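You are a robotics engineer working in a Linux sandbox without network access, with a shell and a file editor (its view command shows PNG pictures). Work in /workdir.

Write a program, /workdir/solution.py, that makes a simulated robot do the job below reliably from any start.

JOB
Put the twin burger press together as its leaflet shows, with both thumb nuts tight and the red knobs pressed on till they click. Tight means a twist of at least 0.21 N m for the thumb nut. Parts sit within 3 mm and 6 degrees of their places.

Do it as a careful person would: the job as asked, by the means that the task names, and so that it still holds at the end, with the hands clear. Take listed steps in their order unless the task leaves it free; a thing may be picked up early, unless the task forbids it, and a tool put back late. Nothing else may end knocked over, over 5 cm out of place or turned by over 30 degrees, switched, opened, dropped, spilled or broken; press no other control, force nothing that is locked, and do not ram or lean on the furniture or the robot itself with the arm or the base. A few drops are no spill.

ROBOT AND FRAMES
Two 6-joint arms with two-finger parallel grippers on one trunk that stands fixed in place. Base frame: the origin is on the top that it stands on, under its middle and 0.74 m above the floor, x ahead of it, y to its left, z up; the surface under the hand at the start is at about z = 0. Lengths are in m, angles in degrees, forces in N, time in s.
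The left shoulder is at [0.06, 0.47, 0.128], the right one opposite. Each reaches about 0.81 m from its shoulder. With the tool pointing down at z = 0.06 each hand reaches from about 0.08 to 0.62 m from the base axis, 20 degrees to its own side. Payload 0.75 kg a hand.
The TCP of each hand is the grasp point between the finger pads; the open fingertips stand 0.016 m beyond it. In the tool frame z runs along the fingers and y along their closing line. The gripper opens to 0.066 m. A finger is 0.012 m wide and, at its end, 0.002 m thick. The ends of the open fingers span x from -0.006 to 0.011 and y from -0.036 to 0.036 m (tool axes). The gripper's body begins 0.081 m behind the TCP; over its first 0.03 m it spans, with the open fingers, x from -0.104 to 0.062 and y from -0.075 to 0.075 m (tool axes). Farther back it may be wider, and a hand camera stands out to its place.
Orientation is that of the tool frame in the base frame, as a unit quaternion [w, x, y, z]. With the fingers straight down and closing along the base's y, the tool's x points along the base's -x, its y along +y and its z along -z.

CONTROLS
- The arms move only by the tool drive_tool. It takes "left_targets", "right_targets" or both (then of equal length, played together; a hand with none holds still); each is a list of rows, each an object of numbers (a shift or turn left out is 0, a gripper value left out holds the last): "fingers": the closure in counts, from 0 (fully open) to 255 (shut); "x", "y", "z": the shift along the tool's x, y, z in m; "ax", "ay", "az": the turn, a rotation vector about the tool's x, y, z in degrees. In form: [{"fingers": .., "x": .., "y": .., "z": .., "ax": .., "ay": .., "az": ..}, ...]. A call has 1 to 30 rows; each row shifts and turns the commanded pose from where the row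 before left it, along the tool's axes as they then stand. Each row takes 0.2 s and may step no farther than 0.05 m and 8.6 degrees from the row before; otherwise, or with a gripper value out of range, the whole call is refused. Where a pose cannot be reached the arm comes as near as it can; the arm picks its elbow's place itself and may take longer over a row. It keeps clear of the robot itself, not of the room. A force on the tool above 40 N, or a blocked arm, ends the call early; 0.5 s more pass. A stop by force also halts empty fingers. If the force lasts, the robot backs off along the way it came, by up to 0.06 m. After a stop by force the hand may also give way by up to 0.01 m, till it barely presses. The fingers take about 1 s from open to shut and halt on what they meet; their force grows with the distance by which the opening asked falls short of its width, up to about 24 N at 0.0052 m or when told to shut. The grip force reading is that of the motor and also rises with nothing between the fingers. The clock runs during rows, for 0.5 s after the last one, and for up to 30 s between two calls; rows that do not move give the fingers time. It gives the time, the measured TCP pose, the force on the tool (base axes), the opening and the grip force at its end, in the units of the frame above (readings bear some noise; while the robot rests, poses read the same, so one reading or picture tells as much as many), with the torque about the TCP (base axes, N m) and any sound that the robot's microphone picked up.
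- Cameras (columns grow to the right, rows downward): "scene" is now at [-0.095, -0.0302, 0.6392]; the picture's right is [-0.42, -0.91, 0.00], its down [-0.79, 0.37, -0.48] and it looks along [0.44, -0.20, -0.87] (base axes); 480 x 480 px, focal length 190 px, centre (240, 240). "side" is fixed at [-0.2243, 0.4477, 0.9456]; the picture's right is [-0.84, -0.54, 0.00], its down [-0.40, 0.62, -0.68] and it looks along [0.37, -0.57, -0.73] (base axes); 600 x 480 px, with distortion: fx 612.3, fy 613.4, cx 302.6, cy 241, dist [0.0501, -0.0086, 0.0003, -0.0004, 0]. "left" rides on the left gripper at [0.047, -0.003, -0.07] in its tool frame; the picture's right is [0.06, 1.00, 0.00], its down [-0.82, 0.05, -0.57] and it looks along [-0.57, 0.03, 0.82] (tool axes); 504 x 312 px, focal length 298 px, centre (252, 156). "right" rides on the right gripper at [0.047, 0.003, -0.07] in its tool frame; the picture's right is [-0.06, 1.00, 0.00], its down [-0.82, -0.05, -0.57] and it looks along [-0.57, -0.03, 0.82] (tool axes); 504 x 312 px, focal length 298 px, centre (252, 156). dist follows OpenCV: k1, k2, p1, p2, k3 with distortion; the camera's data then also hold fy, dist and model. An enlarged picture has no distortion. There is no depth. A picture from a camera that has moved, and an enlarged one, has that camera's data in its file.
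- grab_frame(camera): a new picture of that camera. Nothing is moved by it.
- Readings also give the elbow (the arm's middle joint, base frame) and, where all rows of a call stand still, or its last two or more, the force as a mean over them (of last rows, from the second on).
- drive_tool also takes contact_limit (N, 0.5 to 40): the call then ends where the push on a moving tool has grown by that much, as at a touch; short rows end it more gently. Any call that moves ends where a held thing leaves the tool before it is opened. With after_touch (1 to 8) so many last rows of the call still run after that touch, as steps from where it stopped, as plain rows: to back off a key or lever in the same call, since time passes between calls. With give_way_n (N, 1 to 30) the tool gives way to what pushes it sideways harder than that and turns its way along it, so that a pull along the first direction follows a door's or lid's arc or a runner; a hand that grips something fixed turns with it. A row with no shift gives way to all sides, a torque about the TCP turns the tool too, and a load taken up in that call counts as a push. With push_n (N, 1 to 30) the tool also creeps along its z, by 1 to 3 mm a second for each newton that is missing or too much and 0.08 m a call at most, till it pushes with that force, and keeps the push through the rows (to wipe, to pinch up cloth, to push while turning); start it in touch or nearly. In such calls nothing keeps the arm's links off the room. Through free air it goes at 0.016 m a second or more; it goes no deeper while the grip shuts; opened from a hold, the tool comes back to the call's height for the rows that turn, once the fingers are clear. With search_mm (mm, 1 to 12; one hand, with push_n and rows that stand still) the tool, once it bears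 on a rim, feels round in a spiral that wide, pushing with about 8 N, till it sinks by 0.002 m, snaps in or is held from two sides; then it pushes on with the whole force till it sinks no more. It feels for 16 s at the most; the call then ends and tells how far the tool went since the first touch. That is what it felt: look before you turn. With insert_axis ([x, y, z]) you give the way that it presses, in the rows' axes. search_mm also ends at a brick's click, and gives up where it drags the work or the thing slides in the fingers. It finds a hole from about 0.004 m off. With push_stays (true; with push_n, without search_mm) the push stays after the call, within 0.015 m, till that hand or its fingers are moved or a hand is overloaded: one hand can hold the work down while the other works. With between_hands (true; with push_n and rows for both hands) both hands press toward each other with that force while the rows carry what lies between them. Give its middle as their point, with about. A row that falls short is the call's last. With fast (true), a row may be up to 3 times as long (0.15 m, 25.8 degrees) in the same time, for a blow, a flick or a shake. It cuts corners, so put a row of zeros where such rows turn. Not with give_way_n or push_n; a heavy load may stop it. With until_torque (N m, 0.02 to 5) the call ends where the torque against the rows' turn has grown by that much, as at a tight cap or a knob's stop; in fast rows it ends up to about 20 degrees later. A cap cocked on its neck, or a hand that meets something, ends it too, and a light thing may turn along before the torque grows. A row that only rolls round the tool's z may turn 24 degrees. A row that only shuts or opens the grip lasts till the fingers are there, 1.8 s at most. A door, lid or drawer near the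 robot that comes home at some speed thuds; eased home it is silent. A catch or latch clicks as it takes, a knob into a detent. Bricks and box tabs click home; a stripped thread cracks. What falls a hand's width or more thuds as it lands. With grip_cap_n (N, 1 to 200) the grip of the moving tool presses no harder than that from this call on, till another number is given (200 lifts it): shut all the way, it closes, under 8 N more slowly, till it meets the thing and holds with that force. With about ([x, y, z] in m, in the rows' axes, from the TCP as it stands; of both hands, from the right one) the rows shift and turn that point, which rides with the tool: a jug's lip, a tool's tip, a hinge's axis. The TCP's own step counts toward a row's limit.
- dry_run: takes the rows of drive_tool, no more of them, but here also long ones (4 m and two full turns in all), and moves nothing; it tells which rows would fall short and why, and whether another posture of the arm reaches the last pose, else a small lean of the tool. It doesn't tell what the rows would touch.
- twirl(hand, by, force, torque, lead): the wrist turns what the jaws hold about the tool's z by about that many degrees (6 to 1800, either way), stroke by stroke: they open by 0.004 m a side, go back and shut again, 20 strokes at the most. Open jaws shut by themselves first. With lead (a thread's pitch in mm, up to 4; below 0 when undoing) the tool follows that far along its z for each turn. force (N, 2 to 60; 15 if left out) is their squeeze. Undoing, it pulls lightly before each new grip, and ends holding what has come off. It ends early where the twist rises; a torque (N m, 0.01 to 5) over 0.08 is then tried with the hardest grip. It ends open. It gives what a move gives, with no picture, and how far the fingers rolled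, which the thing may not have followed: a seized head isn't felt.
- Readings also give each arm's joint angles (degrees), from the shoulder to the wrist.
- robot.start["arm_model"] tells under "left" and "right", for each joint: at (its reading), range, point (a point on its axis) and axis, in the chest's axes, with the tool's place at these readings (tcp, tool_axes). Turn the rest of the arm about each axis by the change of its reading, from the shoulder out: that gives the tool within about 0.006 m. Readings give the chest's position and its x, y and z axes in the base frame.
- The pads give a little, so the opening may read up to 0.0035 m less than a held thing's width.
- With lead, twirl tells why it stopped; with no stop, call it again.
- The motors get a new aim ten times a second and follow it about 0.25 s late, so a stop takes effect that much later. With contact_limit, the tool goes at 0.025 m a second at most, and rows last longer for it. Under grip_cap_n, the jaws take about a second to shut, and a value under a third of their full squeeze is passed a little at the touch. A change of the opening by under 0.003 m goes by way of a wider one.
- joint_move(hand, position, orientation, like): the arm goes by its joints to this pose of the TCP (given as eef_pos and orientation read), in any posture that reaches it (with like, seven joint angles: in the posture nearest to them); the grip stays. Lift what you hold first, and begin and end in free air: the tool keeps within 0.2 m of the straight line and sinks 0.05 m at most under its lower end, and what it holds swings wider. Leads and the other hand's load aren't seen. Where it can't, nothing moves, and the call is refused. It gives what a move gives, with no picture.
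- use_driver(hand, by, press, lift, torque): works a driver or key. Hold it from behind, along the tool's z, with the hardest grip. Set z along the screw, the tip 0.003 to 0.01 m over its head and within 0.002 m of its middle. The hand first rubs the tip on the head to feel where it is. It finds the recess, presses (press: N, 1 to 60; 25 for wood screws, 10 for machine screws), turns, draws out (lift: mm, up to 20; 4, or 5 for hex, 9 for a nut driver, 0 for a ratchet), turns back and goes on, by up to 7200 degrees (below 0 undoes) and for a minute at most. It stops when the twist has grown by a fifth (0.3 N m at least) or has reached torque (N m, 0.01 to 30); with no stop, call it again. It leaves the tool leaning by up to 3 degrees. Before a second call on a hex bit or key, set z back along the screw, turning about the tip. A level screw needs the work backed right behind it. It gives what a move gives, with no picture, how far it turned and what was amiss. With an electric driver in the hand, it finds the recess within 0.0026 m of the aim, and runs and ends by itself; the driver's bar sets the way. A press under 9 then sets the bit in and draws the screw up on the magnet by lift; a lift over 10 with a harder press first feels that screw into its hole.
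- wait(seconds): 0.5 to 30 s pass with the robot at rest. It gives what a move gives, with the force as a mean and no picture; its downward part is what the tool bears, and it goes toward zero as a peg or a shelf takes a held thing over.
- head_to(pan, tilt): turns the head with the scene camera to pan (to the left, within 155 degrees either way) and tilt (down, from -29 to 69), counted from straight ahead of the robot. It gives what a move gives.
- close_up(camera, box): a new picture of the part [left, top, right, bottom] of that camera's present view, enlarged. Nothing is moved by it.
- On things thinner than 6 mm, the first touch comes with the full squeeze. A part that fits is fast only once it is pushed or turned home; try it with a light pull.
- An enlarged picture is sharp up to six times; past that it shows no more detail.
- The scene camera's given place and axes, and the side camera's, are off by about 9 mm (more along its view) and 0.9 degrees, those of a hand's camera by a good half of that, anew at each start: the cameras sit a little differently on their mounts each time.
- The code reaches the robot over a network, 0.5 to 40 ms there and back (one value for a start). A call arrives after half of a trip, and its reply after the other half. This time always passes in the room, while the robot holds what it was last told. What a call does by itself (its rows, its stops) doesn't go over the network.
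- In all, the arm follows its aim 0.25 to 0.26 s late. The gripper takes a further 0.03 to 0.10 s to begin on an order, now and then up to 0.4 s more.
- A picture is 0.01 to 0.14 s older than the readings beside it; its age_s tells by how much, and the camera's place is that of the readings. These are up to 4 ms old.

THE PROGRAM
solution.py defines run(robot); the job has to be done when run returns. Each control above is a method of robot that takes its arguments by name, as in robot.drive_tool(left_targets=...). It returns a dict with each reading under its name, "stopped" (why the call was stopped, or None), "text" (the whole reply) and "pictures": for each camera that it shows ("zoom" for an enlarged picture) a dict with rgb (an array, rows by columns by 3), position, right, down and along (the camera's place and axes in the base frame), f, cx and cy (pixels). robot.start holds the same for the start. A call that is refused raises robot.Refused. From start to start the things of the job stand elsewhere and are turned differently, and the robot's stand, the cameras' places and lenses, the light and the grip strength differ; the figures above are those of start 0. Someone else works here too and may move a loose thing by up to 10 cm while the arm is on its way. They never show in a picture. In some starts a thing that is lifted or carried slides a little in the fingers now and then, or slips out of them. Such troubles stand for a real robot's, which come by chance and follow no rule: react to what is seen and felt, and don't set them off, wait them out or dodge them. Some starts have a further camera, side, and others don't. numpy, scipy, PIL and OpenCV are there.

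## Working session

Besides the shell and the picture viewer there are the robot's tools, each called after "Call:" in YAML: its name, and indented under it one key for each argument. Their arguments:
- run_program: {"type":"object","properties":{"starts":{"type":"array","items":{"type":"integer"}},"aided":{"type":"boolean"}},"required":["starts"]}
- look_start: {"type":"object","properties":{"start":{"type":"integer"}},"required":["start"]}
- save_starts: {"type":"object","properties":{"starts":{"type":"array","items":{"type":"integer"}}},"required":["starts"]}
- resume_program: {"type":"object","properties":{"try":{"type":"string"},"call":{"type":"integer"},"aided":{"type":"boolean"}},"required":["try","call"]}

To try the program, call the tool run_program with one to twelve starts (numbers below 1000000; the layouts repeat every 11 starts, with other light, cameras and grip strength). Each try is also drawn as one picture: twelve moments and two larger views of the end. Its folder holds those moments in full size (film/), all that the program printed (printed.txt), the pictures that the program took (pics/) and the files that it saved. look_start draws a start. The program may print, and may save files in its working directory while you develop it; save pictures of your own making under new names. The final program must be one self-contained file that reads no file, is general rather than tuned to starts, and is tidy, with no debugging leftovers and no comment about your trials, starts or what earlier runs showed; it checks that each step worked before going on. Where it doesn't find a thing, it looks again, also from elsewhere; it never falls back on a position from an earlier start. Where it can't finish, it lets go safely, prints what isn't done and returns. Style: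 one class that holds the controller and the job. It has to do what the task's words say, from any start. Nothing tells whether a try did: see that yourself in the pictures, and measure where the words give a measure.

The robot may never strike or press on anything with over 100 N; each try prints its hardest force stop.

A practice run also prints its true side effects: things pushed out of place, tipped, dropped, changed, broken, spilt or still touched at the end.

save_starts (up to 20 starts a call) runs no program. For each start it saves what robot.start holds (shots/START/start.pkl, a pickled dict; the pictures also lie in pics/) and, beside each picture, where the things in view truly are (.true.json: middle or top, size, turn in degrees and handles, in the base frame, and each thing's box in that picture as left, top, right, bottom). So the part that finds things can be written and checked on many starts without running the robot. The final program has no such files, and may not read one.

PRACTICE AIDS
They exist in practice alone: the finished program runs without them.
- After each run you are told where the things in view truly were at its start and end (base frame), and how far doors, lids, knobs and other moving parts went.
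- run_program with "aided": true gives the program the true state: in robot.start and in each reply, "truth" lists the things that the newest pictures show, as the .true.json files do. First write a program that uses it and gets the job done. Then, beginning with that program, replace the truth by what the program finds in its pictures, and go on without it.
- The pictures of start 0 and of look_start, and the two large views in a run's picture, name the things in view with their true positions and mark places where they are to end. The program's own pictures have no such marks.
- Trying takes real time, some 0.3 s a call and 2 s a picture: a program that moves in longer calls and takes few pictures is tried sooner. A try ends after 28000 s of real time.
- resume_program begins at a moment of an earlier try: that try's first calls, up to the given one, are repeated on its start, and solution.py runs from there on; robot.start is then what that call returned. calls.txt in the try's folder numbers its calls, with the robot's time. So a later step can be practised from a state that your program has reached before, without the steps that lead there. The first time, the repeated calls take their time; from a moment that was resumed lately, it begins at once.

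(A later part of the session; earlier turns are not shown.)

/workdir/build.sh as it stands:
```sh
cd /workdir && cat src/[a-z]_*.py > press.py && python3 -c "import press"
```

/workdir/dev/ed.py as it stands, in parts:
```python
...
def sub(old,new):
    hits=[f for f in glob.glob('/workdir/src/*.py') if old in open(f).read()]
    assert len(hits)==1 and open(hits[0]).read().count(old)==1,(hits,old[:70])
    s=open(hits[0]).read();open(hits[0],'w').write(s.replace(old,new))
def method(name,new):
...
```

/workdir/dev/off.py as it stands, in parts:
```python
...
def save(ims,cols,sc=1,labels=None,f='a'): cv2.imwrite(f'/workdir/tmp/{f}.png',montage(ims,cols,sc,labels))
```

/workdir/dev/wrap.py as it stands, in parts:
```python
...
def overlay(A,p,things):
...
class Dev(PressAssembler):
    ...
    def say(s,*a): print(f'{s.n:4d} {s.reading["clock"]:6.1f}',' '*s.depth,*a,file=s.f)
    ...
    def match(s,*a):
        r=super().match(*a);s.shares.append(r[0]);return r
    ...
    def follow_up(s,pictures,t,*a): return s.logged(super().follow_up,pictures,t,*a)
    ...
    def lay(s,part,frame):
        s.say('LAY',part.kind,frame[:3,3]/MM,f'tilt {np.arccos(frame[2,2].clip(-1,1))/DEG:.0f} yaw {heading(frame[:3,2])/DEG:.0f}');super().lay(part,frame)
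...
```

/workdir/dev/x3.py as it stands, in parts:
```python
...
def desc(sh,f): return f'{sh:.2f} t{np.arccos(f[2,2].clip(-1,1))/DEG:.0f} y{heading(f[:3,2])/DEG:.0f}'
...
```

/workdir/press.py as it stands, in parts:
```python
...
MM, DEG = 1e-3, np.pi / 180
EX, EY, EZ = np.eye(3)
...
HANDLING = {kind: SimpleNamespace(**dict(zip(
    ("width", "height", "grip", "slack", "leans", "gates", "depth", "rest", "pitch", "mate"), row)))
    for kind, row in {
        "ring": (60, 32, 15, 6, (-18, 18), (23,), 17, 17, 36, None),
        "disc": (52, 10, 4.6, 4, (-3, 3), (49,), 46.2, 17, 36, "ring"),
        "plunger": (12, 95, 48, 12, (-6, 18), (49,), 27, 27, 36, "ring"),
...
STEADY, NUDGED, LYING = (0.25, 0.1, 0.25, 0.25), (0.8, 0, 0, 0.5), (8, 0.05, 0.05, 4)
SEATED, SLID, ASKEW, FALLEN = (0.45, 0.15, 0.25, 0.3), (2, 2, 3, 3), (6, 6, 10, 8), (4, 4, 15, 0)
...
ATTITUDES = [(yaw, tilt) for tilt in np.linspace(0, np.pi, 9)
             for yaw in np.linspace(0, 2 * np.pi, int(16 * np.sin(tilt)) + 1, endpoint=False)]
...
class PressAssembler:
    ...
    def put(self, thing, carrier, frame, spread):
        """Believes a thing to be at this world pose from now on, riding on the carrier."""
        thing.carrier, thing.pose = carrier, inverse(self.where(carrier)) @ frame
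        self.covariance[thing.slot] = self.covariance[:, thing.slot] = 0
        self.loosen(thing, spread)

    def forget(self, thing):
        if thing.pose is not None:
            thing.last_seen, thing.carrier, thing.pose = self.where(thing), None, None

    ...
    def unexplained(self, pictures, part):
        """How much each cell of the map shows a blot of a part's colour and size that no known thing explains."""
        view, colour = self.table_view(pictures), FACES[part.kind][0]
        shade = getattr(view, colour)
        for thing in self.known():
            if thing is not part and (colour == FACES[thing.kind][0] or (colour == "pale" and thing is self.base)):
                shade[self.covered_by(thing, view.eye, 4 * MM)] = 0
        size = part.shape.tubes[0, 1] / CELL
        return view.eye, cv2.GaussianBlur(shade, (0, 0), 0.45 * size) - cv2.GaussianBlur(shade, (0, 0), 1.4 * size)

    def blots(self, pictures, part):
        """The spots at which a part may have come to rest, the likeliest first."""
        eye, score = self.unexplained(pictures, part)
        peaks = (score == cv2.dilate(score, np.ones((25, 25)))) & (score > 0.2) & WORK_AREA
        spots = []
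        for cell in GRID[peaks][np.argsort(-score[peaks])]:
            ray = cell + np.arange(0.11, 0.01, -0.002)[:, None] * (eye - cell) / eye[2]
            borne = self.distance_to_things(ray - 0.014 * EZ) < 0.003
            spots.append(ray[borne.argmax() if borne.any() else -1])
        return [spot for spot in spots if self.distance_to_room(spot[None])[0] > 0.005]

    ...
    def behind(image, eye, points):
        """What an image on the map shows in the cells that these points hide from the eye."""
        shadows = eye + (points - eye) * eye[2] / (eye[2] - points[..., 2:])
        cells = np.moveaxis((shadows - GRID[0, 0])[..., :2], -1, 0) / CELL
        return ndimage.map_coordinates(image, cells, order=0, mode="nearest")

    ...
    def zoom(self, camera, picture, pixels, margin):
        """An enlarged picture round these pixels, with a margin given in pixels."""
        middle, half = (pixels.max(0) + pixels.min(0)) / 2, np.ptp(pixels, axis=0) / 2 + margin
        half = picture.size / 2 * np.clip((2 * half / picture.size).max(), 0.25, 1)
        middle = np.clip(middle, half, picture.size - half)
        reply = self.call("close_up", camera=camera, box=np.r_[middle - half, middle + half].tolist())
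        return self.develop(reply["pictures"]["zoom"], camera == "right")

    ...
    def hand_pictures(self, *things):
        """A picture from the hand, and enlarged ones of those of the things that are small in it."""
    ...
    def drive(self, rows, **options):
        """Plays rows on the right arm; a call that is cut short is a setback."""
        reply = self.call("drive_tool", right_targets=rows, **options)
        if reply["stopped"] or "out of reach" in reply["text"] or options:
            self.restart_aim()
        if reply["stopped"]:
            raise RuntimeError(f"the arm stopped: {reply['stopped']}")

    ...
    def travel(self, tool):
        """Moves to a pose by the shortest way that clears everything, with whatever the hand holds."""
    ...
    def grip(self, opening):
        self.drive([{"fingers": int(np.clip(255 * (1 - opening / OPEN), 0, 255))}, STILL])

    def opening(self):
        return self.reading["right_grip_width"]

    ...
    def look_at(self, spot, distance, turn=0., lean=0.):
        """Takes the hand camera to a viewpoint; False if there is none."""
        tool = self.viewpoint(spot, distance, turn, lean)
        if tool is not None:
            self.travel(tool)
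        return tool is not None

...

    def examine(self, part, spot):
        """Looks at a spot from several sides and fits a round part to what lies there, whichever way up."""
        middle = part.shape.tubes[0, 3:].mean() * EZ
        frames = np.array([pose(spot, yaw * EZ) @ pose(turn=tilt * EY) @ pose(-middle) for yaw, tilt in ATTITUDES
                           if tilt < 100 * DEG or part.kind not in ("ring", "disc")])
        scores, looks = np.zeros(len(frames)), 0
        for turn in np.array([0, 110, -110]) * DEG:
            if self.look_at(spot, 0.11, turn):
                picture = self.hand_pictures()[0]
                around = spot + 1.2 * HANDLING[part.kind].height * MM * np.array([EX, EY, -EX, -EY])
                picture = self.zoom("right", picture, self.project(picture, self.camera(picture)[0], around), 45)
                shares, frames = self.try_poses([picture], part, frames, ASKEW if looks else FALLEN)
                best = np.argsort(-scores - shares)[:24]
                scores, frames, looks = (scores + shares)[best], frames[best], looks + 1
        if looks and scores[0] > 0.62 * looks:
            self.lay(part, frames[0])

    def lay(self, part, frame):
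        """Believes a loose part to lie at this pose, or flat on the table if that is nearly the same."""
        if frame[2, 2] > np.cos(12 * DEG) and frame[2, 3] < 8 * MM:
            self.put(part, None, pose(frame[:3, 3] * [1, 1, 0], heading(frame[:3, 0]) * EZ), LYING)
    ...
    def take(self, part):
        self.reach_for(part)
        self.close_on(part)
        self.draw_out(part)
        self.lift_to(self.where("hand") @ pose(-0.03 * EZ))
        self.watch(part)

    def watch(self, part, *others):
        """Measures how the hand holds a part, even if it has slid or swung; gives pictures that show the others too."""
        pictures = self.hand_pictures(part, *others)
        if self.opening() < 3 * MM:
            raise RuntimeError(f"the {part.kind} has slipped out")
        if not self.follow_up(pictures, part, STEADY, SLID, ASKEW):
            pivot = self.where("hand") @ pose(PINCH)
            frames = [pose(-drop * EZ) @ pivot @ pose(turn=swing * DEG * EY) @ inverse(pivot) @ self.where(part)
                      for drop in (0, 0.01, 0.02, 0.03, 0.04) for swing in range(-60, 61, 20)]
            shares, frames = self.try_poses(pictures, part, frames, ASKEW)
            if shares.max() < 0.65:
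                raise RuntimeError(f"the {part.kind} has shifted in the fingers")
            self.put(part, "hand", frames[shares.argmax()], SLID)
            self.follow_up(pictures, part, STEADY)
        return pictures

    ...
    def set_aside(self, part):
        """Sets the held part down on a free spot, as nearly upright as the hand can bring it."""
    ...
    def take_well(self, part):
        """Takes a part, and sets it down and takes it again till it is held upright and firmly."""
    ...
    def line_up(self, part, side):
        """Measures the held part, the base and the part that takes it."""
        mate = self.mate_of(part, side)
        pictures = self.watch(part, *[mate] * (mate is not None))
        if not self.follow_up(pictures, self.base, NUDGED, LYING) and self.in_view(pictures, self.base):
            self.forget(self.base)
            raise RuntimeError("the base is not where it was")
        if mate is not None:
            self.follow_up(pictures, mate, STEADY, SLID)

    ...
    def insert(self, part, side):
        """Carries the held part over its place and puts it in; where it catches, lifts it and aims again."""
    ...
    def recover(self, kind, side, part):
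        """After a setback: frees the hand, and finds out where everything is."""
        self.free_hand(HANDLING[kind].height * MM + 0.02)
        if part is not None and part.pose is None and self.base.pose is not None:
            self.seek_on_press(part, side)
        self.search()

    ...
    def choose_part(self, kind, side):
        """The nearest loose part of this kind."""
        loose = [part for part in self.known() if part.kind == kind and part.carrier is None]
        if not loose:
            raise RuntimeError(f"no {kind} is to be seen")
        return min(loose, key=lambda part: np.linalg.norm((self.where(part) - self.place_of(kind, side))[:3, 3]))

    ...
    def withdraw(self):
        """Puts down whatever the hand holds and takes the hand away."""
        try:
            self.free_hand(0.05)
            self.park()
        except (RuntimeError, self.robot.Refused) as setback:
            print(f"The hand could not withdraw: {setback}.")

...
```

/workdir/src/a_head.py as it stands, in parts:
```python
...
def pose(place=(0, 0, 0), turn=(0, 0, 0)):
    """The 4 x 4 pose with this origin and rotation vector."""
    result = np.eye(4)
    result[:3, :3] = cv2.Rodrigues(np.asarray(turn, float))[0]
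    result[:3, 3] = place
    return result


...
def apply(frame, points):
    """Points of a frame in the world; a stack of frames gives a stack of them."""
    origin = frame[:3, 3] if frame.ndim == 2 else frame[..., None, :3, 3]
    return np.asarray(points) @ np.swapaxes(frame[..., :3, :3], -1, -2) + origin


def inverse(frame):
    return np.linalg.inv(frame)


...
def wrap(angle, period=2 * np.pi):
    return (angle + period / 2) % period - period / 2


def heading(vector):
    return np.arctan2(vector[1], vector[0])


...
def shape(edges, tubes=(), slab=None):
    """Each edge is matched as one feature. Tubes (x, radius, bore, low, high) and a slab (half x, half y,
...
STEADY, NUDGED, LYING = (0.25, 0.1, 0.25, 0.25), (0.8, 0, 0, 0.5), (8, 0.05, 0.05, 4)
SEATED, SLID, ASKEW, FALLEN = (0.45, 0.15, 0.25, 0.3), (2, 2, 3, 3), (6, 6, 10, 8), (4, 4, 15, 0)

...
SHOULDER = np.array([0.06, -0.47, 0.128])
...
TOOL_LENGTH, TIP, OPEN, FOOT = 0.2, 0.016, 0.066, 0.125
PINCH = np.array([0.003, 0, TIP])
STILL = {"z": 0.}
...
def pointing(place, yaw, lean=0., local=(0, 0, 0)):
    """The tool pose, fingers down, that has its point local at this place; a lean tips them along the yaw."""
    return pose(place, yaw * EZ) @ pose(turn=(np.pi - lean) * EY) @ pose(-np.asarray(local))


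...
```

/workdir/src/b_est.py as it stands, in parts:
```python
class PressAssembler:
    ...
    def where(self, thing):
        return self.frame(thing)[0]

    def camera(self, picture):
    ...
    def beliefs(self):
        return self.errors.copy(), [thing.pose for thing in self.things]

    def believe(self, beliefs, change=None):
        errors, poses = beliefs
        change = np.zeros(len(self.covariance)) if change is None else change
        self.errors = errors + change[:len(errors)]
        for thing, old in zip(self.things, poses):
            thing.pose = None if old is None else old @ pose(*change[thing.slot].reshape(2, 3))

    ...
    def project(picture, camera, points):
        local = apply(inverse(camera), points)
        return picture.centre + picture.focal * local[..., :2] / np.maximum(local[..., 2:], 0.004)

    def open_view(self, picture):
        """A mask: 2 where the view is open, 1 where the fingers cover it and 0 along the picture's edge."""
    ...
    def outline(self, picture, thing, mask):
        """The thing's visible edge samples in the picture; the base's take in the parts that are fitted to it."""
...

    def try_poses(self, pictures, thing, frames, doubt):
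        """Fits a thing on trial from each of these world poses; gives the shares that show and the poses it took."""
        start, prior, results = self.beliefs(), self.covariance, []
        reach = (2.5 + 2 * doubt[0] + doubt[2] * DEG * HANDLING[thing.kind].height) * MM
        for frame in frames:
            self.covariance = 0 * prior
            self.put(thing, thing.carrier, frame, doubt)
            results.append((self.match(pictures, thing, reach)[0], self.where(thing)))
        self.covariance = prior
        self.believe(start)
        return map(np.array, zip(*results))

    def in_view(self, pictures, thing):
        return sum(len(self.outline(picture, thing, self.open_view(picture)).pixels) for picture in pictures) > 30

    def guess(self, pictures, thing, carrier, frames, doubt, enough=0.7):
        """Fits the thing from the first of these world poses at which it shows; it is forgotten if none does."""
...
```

```bash
cd /workdir; cat dev/wrap.py dev/drops.py dev/x1.py dev/x3.py dev/ed.py dev/L; ls runs/029_start44
```

```text
"""Development wrapper: logs calls, fits and moves of press.PressAssembler."""
import sys,pickle,traceback,time,os,json
sys.path[:0]=['/workdir','/workdir/dev']
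import numpy as np, cv2
from press import *
np.set_printoptions(suppress=True,linewidth=200,precision=1)
def overlay(A,p,things):
    im=p.rgb[...,::-1].copy();m=A.open_view(p)
    for t in things:
        if t.pose is None: continue
        o=A.outline(p,t,m)
        if len(o.scale)<4: continue
        off,w=A.nearest_edges(p,o,.5*MM)
        for (a,b),k in zip(o.pixels,w): cv2.circle(im,(int(a*16),int(b*16)),10,(255,0,255) if k>.25 else (255,255,0),-1,cv2.LINE_AA,4)
    return im
class Dev(PressAssembler):
    def __init__(s,robot):
        s.f=open('log.txt','w',buffering=1);s.n=0;s.depth=0;s.k=0;s.t0=time.time();os.makedirs('ov',exist_ok=True);s.raw=[];s.shares=[];super().__init__(robot)
    def say(s,*a): print(f'{s.n:4d} {s.reading["clock"]:6.1f}',' '*s.depth,*a,file=s.f)
    def call(s,control,**k):
        r=super().call(control,**k);s.n+=1
        s.raw.append((s.n,control,k,{a:b for a,b in r.items() if a not in('pictures','truth')}))
        t=r['text']
        if control=='dry_run':
            if 'fall short' in t: s.say('DRY',t[29:120].replace('\n',' | '))
        elif control not in('grab_frame','close_up'):
            extra=[l for l in t.split('\n') if not l.startswith(('left_','right_','chest','head pan','clock','right joints allow','left joints allow'))]
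            if extra or 'push_n' in k: s.say('CALL',control,{a:b for a,b in k.items() if 'targets' not in a},' | '.join(extra)[:330],'tool',s.where('hand')[:3,3]/MM,'open',r['right_grip_width'])
        return r
    def match(s,*a):
        r=super().match(*a);s.shares.append(r[0]);return r
    def fit(s,pictures,t,*a): return s.logged(super().fit,pictures,t,*a)
    def follow_up(s,pictures,t,*a): return s.logged(super().follow_up,pictures,t,*a)
    def logged(s,f,pictures,t,*args):
        b=s.frame(t,pictures[0].joints)[0]
        ok=f(pictures,t,*args);s.k+=1
        a=s.frame(t,pictures[0].joints)[0];loc=t.pose
        s.say(f'fit#{s.k} {t.kind}','ok' if ok else 'NO',' '.join(f'{x:.2f}' for x in s.shares),'at',a[:3,3]/MM,'d',(a-b)[:3,3]/MM,'tilt',a[:2,2]/DEG,*(['in hand',loc[:3,3]/MM,f'{np.arccos(min(1,-loc[2,2]))/DEG:.0f}'] if t.carrier=='hand' else ['on base',loc[:3,3]/MM] if t.carrier is s.base else []),f'yaw {heading(a[:3,0])/DEG:.1f}'*(t.kind=='base'));s.shares=[]
        if pictures[0].joints is not None:
            sel=pictures[:2] if len(pictures)<5 else pictures[1:4:2]
            cv2.imwrite(f'ov/{s.k:03d}.jpg',np.hstack([overlay(s,p,[t]) for p in sel]),[1,88])
        return ok
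    def follow(s,postures):
        try: super().follow(postures)
        finally:
            e=s.where('hand');g=chain(postures[-1])[-1]
            s.say('move',len(postures),'to',g[:3,3]/MM,'err',(e-g)[:3,3]/MM,f'lag {abs(s.lag).max()/DEG:.1f}','F',np.array(s.reading.get('right_mean force',s.reading['right_contact_force'])))
    def choose(s,tools,costs,opening,retreat,ignore=(),load=None):
        t=super().choose(tools,costs,opening,retreat,ignore,load)
        s.say('choose',None if t is None else f'q {solve_arm(t)/DEG} lean {np.arccos(min(1,-t[2,2]))/DEG:.0f} room {s.clearance(solve_arm(t),opening,ignore,load):.2f}');return t
    def grip(s,o):
        super().grip(o);s.say(f'grip {o/MM:.0f} -> {s.opening()/MM:.1f}')
    def roll(s,a,**k):
        t=super().roll(a,**k);s.say(f'roll {a/DEG:.0f} twist',t and round(t,2),'tool',s.where('hand')[:3,3]/MM);return t
    def miss(s,part,frame):
        m=super().miss(part,frame)
        if m[0]<.03 and not any(part is x for x in s.fitted.values()): s.say('miss',np.array(m)/[MM,MM,DEG])
        return m
    def try_poses(s,pictures,t,frames,doubt):
        t0=time.time();sh,fr=super().try_poses(pictures,t,frames,doubt);s.shares=[];s.k+=1
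        o=np.argsort(-sh)
        s.say(f'try#{s.k} {t.kind} n={len(frames)} {time.time()-t0:.0f}s',' | '.join(f'{sh[i]:.2f} tilt {np.arccos(fr[i][2,2].clip(-1,1))/DEG:.0f} yaw {heading(fr[i][:3,2])/DEG:.0f} {(fr[i][:3,3]/MM).round().astype(int)}' for i in o[[0,1,4,len(o)//3]]))
        old=t.pose;t.pose=inverse(s.where(t.carrier))@fr[o[0]]
        cv2.imwrite(f'ov/{s.k:03d}.jpg',np.hstack([overlay(s,p,[t]) for p in pictures[:2]]),[1,88]);t.pose=old
        return sh,fr
    def lay(s,part,frame):
        s.say('LAY',part.kind,frame[:3,3]/MM,f'tilt {np.arccos(frame[2,2].clip(-1,1))/DEG:.0f} yaw {heading(frame[:3,2])/DEG:.0f}');super().lay(part,frame)
    def blots(s,pictures,part):
        r=super().blots(pictures,part)
        if r: s.say('blots',part.kind,*[(x/MM).round().astype(int) for x in r])
        return r
    def forget(s,t):
        s.say('FORGET',t.kind);super().forget(t)
def traced(name):
    def f(s,*a,**k):
        s.say('>>',name,*[getattr(x,'kind',x) for x in a if not isinstance(x,(np.ndarray,list))]);s.depth+=1
        try: return getattr(super(Dev,s),name)(*a,**k)
        except RuntimeError as e:
            if not getattr(e,'said',0): s.say('!!',name,e);e.said=1
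            raise
        finally: s.depth-=1
    setattr(Dev,name,f)
for n in('survey','calibrate','take','insert','lower_in','set_aside','let_go','do_step','tighten','press_on','recover','search','examine','back_off','seek_on_press','stand_up','reseat','mend_rings','withdraw'):
    if hasattr(PressAssembler,n): traced(n)
def snapshot(A):
    st={k:v for k,v in A.__dict__.items() if k not in('robot','f','raw')}
    st['first_survey']=[SimpleNamespace(**{k:v for k,v in vars(p).items() if k not in('slopes','grain')}) for p in A.first_survey]
    st['reading']={k:v for k,v in A.reading.items() if k!='pictures'}
    os.makedirs('state',exist_ok=True);pickle.dump(st,open(f'state/{A.n}.pkl','wb'))
def _do_step(s,*a,_f=Dev.do_step):
    snapshot(s);return _f(s,*a)
Dev.do_step=_do_step
def restore(A,run,n):
    st=pickle.load(open(f'/workdir/runs/{run}/state/{n}.pkl','rb'))
    for k in('t0','depth'): st.pop(k,None)
    A.__dict__.update(st);A.n=n;A.reading=A.robot.start
    for t in A.things:
        t.shape=SHAPES[t.kind];t.number=[id(x) for x in A.things].index(id(t))
        for k,v in vars(A.fresh).items(): t.__dict__.setdefault(k,v)
    if np.ndim(A.wall)==0: A.wall=pose(A.wall*EY);A.map_room()
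def go_on(A,steps=99):
    try:
        for st in [st for st in STEPS if st not in A.fitted][:steps]: A.do_step(*st)
    except RuntimeError as e: print('Giving up',e)
    A.withdraw()
def run(robot,job=Dev.assemble,state=None,cls=Dev):
    A=cls(robot);A.fresh=SimpleNamespace(**vars(A.base))
    import shutil;shutil.copy('/workdir/press.py','press.py')
    if state: restore(A,*state)
    else: pickle.dump(dict(robot.start),open('start.pkl','wb'))
    try: job(A)
    except Exception as e:
        A.say(traceback.format_exc());print('CRASHED',repr(e)[:150])
    finally:
        A.say('errors',A.errors[:6]/DEG,A.errors[6:9]/MM,'wall',A.distance_to_wall(SHOULDER),'real',time.time()-A.t0)
        pickle.dump(A.raw,open('raw.pkl','wb'))
import sys; sys.path[:0]=['/workdir','/workdir/dev']
import wrap as W, pickle, copy, numpy as np
from press import *
def record(A,part,tag,out):
    A.park();head=A.head_pictures()
    tr=A.robot.grab_frame(camera='scene')['truth']
    name={'knob':'push knob','nut':'thumb nut','plunger':'press plunger','disc':'mould disc','ring':'mould ring'}[part.kind]
    c=[np.array([*t['centre'],t['tilt']]) for t in tr if t['name']==name]
    others=[A.where(o)[:3,3] for o in A.known() if o.kind==part.kind]+[o['truth'] for o in out if o['kind']==part.kind]
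    c.sort(key=lambda p:-min([np.linalg.norm(p[:2]-o[:2]) for o in others],default=0))
    spot=c[0][:3]+np.random.randn(3)*[.006,.006,0]
    views=[]
    for turn in np.array([0,110,-110])*DEG:
        if A.look_at(spot,.11,turn):
            p=A.hand_pictures()[0]
            around = spot + 1.2 * HANDLING[part.kind].height * MM * np.array([EX, EY, -EX, -EY])
            views.append([p,A.zoom('right',p,A.project(p,A.camera(p)[0],around),45)])
    st={k:v for k,v in A.__dict__.items() if k not in('robot','f','raw','first_survey','reading')}
    st['reading']={k:v for k,v in A.reading.items() if k!='pictures'}
    slim=lambda p:SimpleNamespace(**{k:v for k,v in vars(p).items() if k not in('slopes','grain')})
    out.append(dict(tag=tag,kind=part.kind,number=part.number,truth=c[0],spot=spot,views=views,head=[slim(p) for p in head],state=copy.deepcopy(st)))
    pickle.dump(out[-1],open(f'drop{len(out)}.pkl','wb'));A.say('RECORD',tag,c[0]/[MM,MM,MM,1])
def make(plan):
    def job(A):
        out=[]
        for kind,where,lean,height in plan:
            try:
                part=A.choose_part(kind,1);A.take(part)
                if isinstance(where,int): spot=A.place_of(kind,where,0)[:3,3]+[.003,.002,0]
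                else: spot=np.array([*where,0])
                yaw=heading(spot-SHOULDER)+np.pi/2*(lean!=0)
                A.travel(pointing(spot+height*EZ,yaw,lean*DEG,PINCH))
                A.grip(A.opening()+.006);A.forget(part);A.drive([STILL]*10);A.grip(OPEN)
                record(A,part,f'{kind} {where} {lean}',out)
            except RuntimeError as e: print(kind,e)
    return job
from off import *
import copy
def loadd(f):
    d=pickle.load(open(f,'rb'));A=PressAssembler.__new__(PressAssembler);A.__dict__.update(d['state'])
    for t in A.things: t.shape=SHAPES[t.kind]
    return A,A.things[d['number']],d
if __name__=='__main__':
    ims=[]
    for f in sorted(glob.glob(f'/workdir/runs/{sys.argv[1]}/drop*.pkl')):
        A,part,d=loadd(f)
        ims+=[v[1].rgb[...,::-1] for v in d['views']]
    save(ims,6,.42)
from x1 import *
import time,w1
def cases():
    for f in sorted(glob.glob('/workdir/runs/*/drop*.pkl')):
        A,part,d=loadd(f);yield A,part,d['views'],d['spot'],d['tag'],d['truth']
    run='/workdir/runs/028_start53';A=w1.load('/workdir/runs/027_start53',377);A.wall=pose(A.wall*EY);A.map_room()
    P=[g() for n,c,cam,g in w1.hand_pics(A,run) if 390<n<403 and cam=='right']
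    yield A,[p for p in A.parts if p.pose is None][0],[P[0:2],P[2:4],P[4:6]],np.array([.428,-.314,.012]),'plunger53',np.array([.446,-.293,.042,68])
def desc(sh,f): return f'{sh:.2f} t{np.arccos(f[2,2].clip(-1,1))/DEG:.0f} y{heading(f[:3,2])/DEG:.0f}'
ims=[]
for A,part,views,spot,tag,truth in cases():
    if len(sys.argv)>1 and not any(a in tag for a in sys.argv[1:]): continue
    t0=time.time()
    pts=spot+np.stack(np.meshgrid(*[np.arange(-.045,.046,.002)]*3),-1).reshape(-1,3);pts=pts[pts[:,2]>0]
    sc=0
    for v in views:
        eye,score=A.unexplained(v[:1],part);sc=sc+A.behind(score,eye,pts)
    c=pts[sc.argmax()]
    middle=part.shape.tubes[0,3:].mean()*EZ
    frames=np.array([pose(c, yaw * EZ) @ pose(turn=tilt * EY) @ pose(-middle) for yaw, tilt in ATTITUDES if tilt < 100 * DEG or part.kind not in ("ring", "disc")])
    Z=[v[1] for v in views]
    sh,fr=A.try_poses(Z,part,frames,FALLEN);o=np.argsort(-sh)
    far=[i for i in o if fr[i][:3,2]@fr[o[0]][:3,2]<.9]
    print(tag,'truth',truth/[MM,MM,MM,1],'tri',c/MM,f'{sc.max()/len(views):.2f}','mid',apply(fr[o[0]],middle)/MM)
    print('    joint',' | '.join(desc(sh[i],fr[i]) for i in o[:3]),'|| other',desc(sh[far[0]],fr[far[0]]),f'n_good {len(o)-len(far)} {time.time()-t0:.0f}s')
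    per=[list(A.try_poses([z],part,fr[[o[0],far[0]]],SLID))[0] for z in Z];print('    per view',np.round(per,2).T.tolist())
    part.pose=fr[o[0]];ims+=[overlay(A,z,[part]) for z in Z]
save(ims,6 if len(ims)>9 else 3,.42 if len(ims)>9 else .84)
import glob
def sub(old,new):
    hits=[f for f in glob.glob('/workdir/src/*.py') if old in open(f).read()]
    assert len(hits)==1 and open(hits[0]).read().count(old)==1,(hits,old[:70])
    s=open(hits[0]).read();open(hits[0],'w').write(s.replace(old,new))
def method(name,new):
    import re
    for f in glob.glob('/workdir/src/*.py'):
        s=open(f).read()
        m=re.search(r'^(    @staticmethod\n)?    def '+name+r'\(.*?\n(?=\n    (def |@|# ----)|\n\ndef |\n?\Z)',s,re.S|re.M)
        if m:
            new=new.strip('\n')
            open(f,'w').write(s[:m.start()]+(new+'\n'+s[m.end():] if new else s[m.end()+1:]));return
    raise KeyError(name)
#!/bin/sh
# L RUN [from] [to] : the log without plain moves
awk -v a=${2:-0} -v b=${3:-99999} '$1>=a && $1<=b' /workdir/runs/$1/log.txt | grep -v -E " move [0-9]+ to| miss | grip [0-9]+ |DRY|roll |fit#[0-9]+ base ok" | sed -E 's/ +/ /g; s/\[ /[/g; s/ \]/]/g; s/; the commanded pose is now the measured one//' | cut -c1-${W:-230}
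calls.txt
drop1.pkl
drop2.pkl
drop3.pkl
drop4.pkl
drop5.pkl
drop6.pkl
drop7.pkl
film
film.png
log.txt
ov
pics
press.py
printed.txt
raw.pkl
solution.py
```

```bash
cd /workdir; cat > tmp/e1.py <<'EOF'
import sys; sys.path.insert(0,'dev')
from ed import *
method('try_poses','''
    def try_poses(self, pictures, thing, frames, doubt):
        """Fits a thing on trial from each of these world poses. Of the one that explains most edges, gives
        the share that shows and the pose that it took."""
        start, prior, results = self.beliefs(), self.covariance, []
        reach = (2.5 + 2 * doubt[0] + doubt[2] * DEG * HANDLING[thing.kind].height) * MM
        for frame in frames:
            self.covariance = 0 * prior
            self.put(thing, thing.carrier, frame, doubt)
            share, frame = self.match(pictures, thing, reach)[0], self.where(thing)
            if apply(frame, thing.shape.hull)[:, 2].min() > -5 * MM:
                results.append(((share - 0.6) * self.samples_in_view(pictures, thing), share, frame))
        self.covariance = prior
        self.believe(start)
        return max(results, key=lambda result: result[0], default=(0, 0, None))[1:]
''')
method('in_view','''
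    def samples_in_view(self, pictures, thing):
        return sum(len(self.outline(picture, thing, self.open_view(picture)).pixels) for picture in pictures)
''')
sub('''        if not self.follow_up(pictures, self.base, NUDGED, LYING) and self.in_view(pictures, self.base):''',
'''        if not self.follow_up(pictures, self.base, NUDGED, LYING) and self.samples_in_view(pictures, self.base) > 30:''')
sub('''            shares, frames = self.try_poses(pictures, part, frames, ASKEW)
            if shares.max() < 0.65:
                raise RuntimeError(f"the {part.kind} has shifted in the fingers")
            self.put(part, "hand", frames[shares.argmax()], SLID)
''','''            share, frame = self.try_poses(pictures, part, frames, ASKEW)
            if share < 0.65:
                raise RuntimeError(f"the {part.kind} has shifted in the fingers")
            self.put(part, "hand", frame, SLID)
''')
method('examine','''
    def examine(self, part, spot):
        """Looks at a spot from several sides and fits a round part to what lies there, whichever way up."""
        points = spot + 2 * MM * (np.indices((45, 45, 45)).reshape(3, -1).T - 22)
        points, pictures = points[points[:, 2] > 0], []
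        around = spot + 1.2 * HANDLING[part.kind].height * MM * np.array([EX, EY, -EX, -EY])
        votes = -5 * np.linalg.norm(points - spot, axis=1)
        for turn in np.array([0, 110, -110]) * DEG:
            if self.look_at(spot, 0.13, turn):
                picture = self.hand_pictures()[0]
                votes += self.behind(*self.unexplained([picture], part), points)
                pictures.append(self.zoom("right", picture, self.project(picture, self.camera(picture)[0], around), 45))
        if pictures and (part.kind == "ring" or votes.max() > 0.2 * len(pictures)):
            middle = part.shape.tubes[0, 3:].mean() * EZ
            frames = [pose(points[votes.argmax()], yaw * EZ) @ pose(turn=tilt * EY) @ pose(-middle)
                      for yaw, tilt in ATTITUDES if tilt < 100 * DEG or part.kind not in ("ring", "disc")]
            share, frame = self.try_poses(pictures, part, frames, FALLEN)
            if share > 0.68:
                self.lay(part, frame)
''')
sub('''        return view.eye, cv2.GaussianBlur(shade, (0, 0), 0.45 * size) - cv2.GaussianBlur(shade, (0, 0), 1.4 * size)''',
'''        return cv2.GaussianBlur(shade, (0, 0), 0.45 * size) - cv2.GaussianBlur(shade, (0, 0), 1.4 * size), view.eye''')
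sub('''        eye, score = self.unexplained(pictures, part)''','''        score, eye = self.unexplained(pictures, part)''')
EOF
python3 tmp/e1.py && sh build.sh
python3 - <<'EOF'
s=open('/workdir/dev/wrap.py').read()
a=s.index("    def try_poses(");b=s.index("    def lay(")
s=s[:a]+'''    def try_poses(s,pictures,t,frames,doubt):
        t0=time.time();sh,fr=super().try_poses(pictures,t,frames,doubt);top=sorted(s.shares)[::-1][:3];s.shares=[];s.k+=1
        if fr is None: s.say('try none');return sh,fr
        s.say(f'try#{s.k} {t.kind} n={len(frames)} {time.time()-t0:.0f}s',f'{sh:.2f} tilt {np.arccos(fr[2,2].clip(-1,1))/DEG:.0f} yaw {heading(fr[:3,2])/DEG:.0f} {(fr[:3,3]/MM).round().astype(int)} top {max(top):.2f}')
        old=t.pose;t.pose=inverse(s.where(t.carrier))@fr
        cv2.imwrite(f'ov/{s.k:03d}.jpg',np.hstack([overlay(s,p,[t]) for p in pictures[:3]]),[1,88]);t.pose=old
        return sh,fr
'''+s[b:]
open('/workdir/dev/wrap.py','w').write(s)
s=open('/workdir/dev/x3.py').read()
a=s.index("    sc=0\n")
s=s[:a]+'''    sc=-5*np.linalg.norm(pts-spot,axis=1)
    for v in views: sc=sc+A.behind(*A.unexplained(v[:1],part),pts)
    c=pts[sc.argmax()]
    middle=part.shape.tubes[0,3:].mean()*EZ
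    frames=np.array([pose(c, yaw * EZ) @ pose(turn=tilt * EY) @ pose(-middle) for yaw, tilt in ATTITUDES if tilt < 100 * DEG or part.kind not in ("ring", "disc")])
    Z=[v[1] for v in views]
    sh,fr=A.try_poses(Z,part,frames,FALLEN)
    print(tag,'truth',truth/[MM,MM,MM,1],'tri',c/MM,f'{sc.max()/len(views):.2f}','mid',apply(fr,middle)/MM,desc(sh,fr),f'low {apply(fr,part.shape.hull)[:,2].min()/MM:.1f} {time.time()-t0:.0f}s')
    part.pose=fr;ims+=[overlay(A,z,[part]) for z in Z]
save(ims,6 if len(ims)>9 else 3,.42 if len(ims)>9 else .84)
'''
open('/workdir/dev/x3.py','w').write(s)
EOF
cd dev && python3 x3.py
```

```text
knob (0.33, -0.36) 60 truth [ 391. -506.   13.  180.] tri [ 391.23 -498.73   12.  ] 0.65 mid [ 389.72 -497.62    8.79] 0.89 t179 y-41 low 4.2 16s
knob (0.4, -0.12) 85 truth [ 448. -200.   14.   62.] tri [ 437.12 -188.92   15.  ] 0.66 mid [ 434.   -188.48   16.57] 0.89 t62 y172 low -0.3 15s
nut (0.25, -0.38) 70 truth [ 326. -329.    8.  180.] tri [ 322.73 -324.69    3.  ] 0.61 mid [ 319.1  -321.65    5.57] 0.93 t179 y-2 low 0.0 15s
nut (0.37, -0.22) 88 truth [ 396. -250.    8.  180.] tri [ 390.91 -241.25    5.  ] 0.65 mid [ 388.55 -240.46    5.54] 0.92 t179 y3 low -0.1 15s
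plunger (0.2, -0.04) 50 truth [154. -21.  47.   0.] tri [144.11 -18.89  16.  ] 0.53 mid [140.58 -17.74   9.03] 0.90 t0 y-107 low 1.5 18s
disc (0.265, -0.25) 20 truth [ 171. -186.    5.    0.] tri [ 163.81 -181.48    8.  ] 0.66 mid [ 162.17 -182.82    4.93] 0.95 t1 y-5 low -0.1 7s
ring (0.33, 0.0) 70 truth [332.  18.  22.  13.] tri [337.99  34.96  35.  ] 0.08 mid [316.67  21.59  21.96] 0.84 t12 y89 low 0.5 9s
plunger53 truth [ 446. -293.   42.   68.] tri [ 429. -337.   39.] 0.25 mid [ 439.77 -329.33   38.15] 0.35 t69 y2 low 11.4 23s
```

```bash
cd /workdir/dev; sed -e 's/A.try_poses(Z,part,frames,FALLEN)/A.try_poses(Z,part,frames,(10,10,15,0))/' x3.py > x4.py; python3 x4.py plunger knob
```

```text
knob (0.33, -0.36) 60 truth [ 391. -506.   13.  180.] tri [ 391.23 -498.73   12.  ] 0.65 mid [ 389.72 -497.62    8.78] 0.89 t179 y-42 low 4.2 19s
knob (0.4, -0.12) 85 truth [ 448. -200.   14.   62.] tri [ 437.12 -188.92   15.  ] 0.66 mid [ 434.   -188.48   16.57] 0.89 t62 y172 low -0.3 14s
plunger (0.2, -0.04) 50 truth [154. -21.  47.   0.] tri [144.11 -18.89  16.  ] 0.53 mid [140.57 -17.74   9.  ] 0.90 t0 y-104 low 1.5 14s
plunger53 truth [ 446. -293.   42.   68.] tri [ 429. -337.   39.] 0.25 mid [ 409.13 -300.79   27.57] 0.73 t66 y9 low 1.0 17s
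```

View /workdir/tmp/a.png

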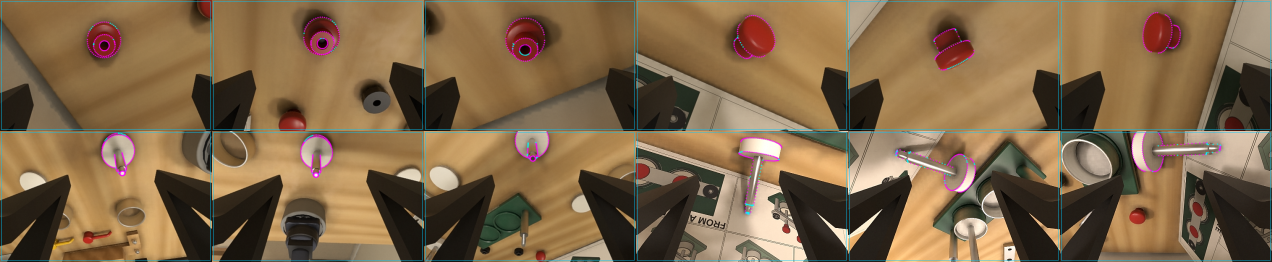

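```bash
cd /workdir; sed -i 's/(6, 6, 10, 8), (4, 4, 15, 0)/(6, 6, 10, 8), (10, 10, 15, 0)/' src/a_head.py; sh build.sh; cd dev; python3 x3.py nut disc ring; cd ..; 
cat > dev/drops2.py <<'EOF'
import sys; sys.path[:0]=['/workdir','/workdir/dev']
import wrap as W, pickle, copy, numpy as np
from press import *
def make(plan):
    """drop a part, then search for it and get a good hold, set it aside"""
    def job(A):
        for kind,where,lean,height in plan:
            try:
                part=A.choose_part(kind,1);A.take(part)
                spot=np.array([*where,0])
                yaw=heading(spot-SHOULDER)+np.pi/2*(lean!=0)
                A.travel(pointing(spot+height*EZ,yaw,lean*DEG,PINCH))
                A.grip(A.opening()+.006);A.drive([STILL]*10);A.grip(OPEN);A.forget(part)
                A.say('DROPPED',kind)
                for attempt in range(6):
                    try:
                        A.recover(kind,1,part);A.take_well(part);A.set_aside(part);print(kind,'ok',attempt);break
                    except RuntimeError as e: print(kind,e)
            except RuntimeError as e: print(kind,e)
        A.withdraw()
    return job
EOF
cat > solution.py <<'EOF'
import sys; sys.path[:0]=['/workdir','/workdir/dev']
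import wrap as W, drops2
plan=[('knob',(.33,-.36),60,.07),('knob',(.40,-.12),85,.1),('nut',(.25,-.38),70,.07)]
def run(robot): W.run(robot, drops2.make(plan), ('027_start44', 48))
EOF
```

```text
nut (0.25, -0.38) 70 truth [ 326. -329.    8.  180.] tri [ 322.73 -324.69    3.  ] 0.61 mid [ 319.12 -321.62    5.51] 0.94 t179 y-43 low -0.1 13s
nut (0.37, -0.22) 88 truth [ 396. -250.    8.  180.] tri [ 390.91 -241.25    5.  ] 0.65 mid [ 388.55 -240.46    5.55] 0.92 t179 y3 low -0.0 12s
disc (0.265, -0.25) 20 truth [ 171. -186.    5.    0.] tri [ 163.81 -181.48    8.  ] 0.66 mid [ 162.16 -182.82    4.93] 0.95 t1 y-9 low -0.1 6s
ring (0.33, 0.0) 70 truth [332.  18.  22.  13.] tri [337.99  34.96  35.  ] 0.08 mid [316.67  21.6   22.09] 0.89 t12 y89 low 0.6 8s
```

Call:
resume_program:
  try: "027_start44"
  call: 48

```text
start 44: the program ran to its end; ended at 804 s after 460 calls; force stops 1, the hardest at 40 N; side effects: none; picture: runs/030_start44/film.png
truly, at the start (base frame, m): press base middle [0.265, -0.21, 0.051], turned -90.0 degrees; press bridge middle [0.089, -0.279, 0.005], turned -180.0 degrees; mould ring middle [0.319, 0.08, 0.016], turned -7.0 degrees; mould disc middle [0.33, -0.006, 0.005], turned 10.0 degrees; press plunger middle [0.136, -0.077, 0.047], turned 132.0 degrees; mould ring middle [0.159, 0.114, 0.016], turned -7.0 degrees; mould disc middle [0.109, -0.2, 0.005], turned -34.0 degrees; press plunger middle [0.235, -0.411, 0.047], turned -27.0 degrees; thumb nut middle [0.318, -0.45, 0.008], turned -168.0 degrees; push knob middle [0.382, -0.3, 0.013], turned -65.0 degrees; thumb nut middle [0.036, -0.345, 0.008], turned -17.0 degrees; push knob middle [0.403, -0.405, 0.013], turned 122.0 degrees; pump stand middle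 [0.283, 0.41, 0.02], turned -90.0 degrees; sauce pump leaflet middle [0.599, 0.41, 0.133], turned -90.0 degrees; pump barrel middle [0.369, 0.265, 0.067], turned 90.0 degrees; pump barrel middle [0.321, 0.265, 0.067], turned 90.0 degrees
truly, at the end (base frame, m): press base middle [0.265, -0.21, 0.051], turned -90.0 degrees; press bridge middle [0.089, -0.279, 0.005], turned -180.0 degrees; mould ring middle [0.319, 0.08, 0.016], turned -7.0 degrees; mould disc middle [0.33, -0.006, 0.005], turned 10.0 degrees; press plunger middle [0.136, -0.077, 0.047], turned 132.0 degrees; mould ring middle [0.159, 0.114, 0.016], turned -7.0 degrees; mould disc middle [0.109, -0.2, 0.005], turned -34.0 degrees; press plunger middle [0.218, -0.419, 0.047], turned -26.0 degrees; thumb nut middle [0.318, -0.45, 0.008], turned -168.0 degrees; push knob middle [0.396, -0.512, 0.013], turned -40.0 degrees; thumb nut middle [0.385, -0.11, 0.008], turned -68.0 degrees; push knob middle [0.382, -0.219, 0.013], turned -141.0 degrees; pump stand middle [0.283, 0.41, 0.02], turned -90.0 degrees; sauce pump leaflet middle [0.599, 0.41, 0.133], turned -90.0 degrees; pump barrel middle [0.369, 0.265, 0.067], turned 90.0 degrees; pump barrel middle [0.321, 0.265, 0.067], turned 90.0 degrees
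knob the arm stopped: stopped in row 19 (right hand): the arm was blocked (hand on something outside); the commanded pose is now the measured one
knob the arm stopped: stopped in row 20 (right hand): the force on the tool passed its limit at 40 N (the readings are from after the stop); the commanded pose is now the measured one
knob ok 2
knob ok 0
nut ok 0
```

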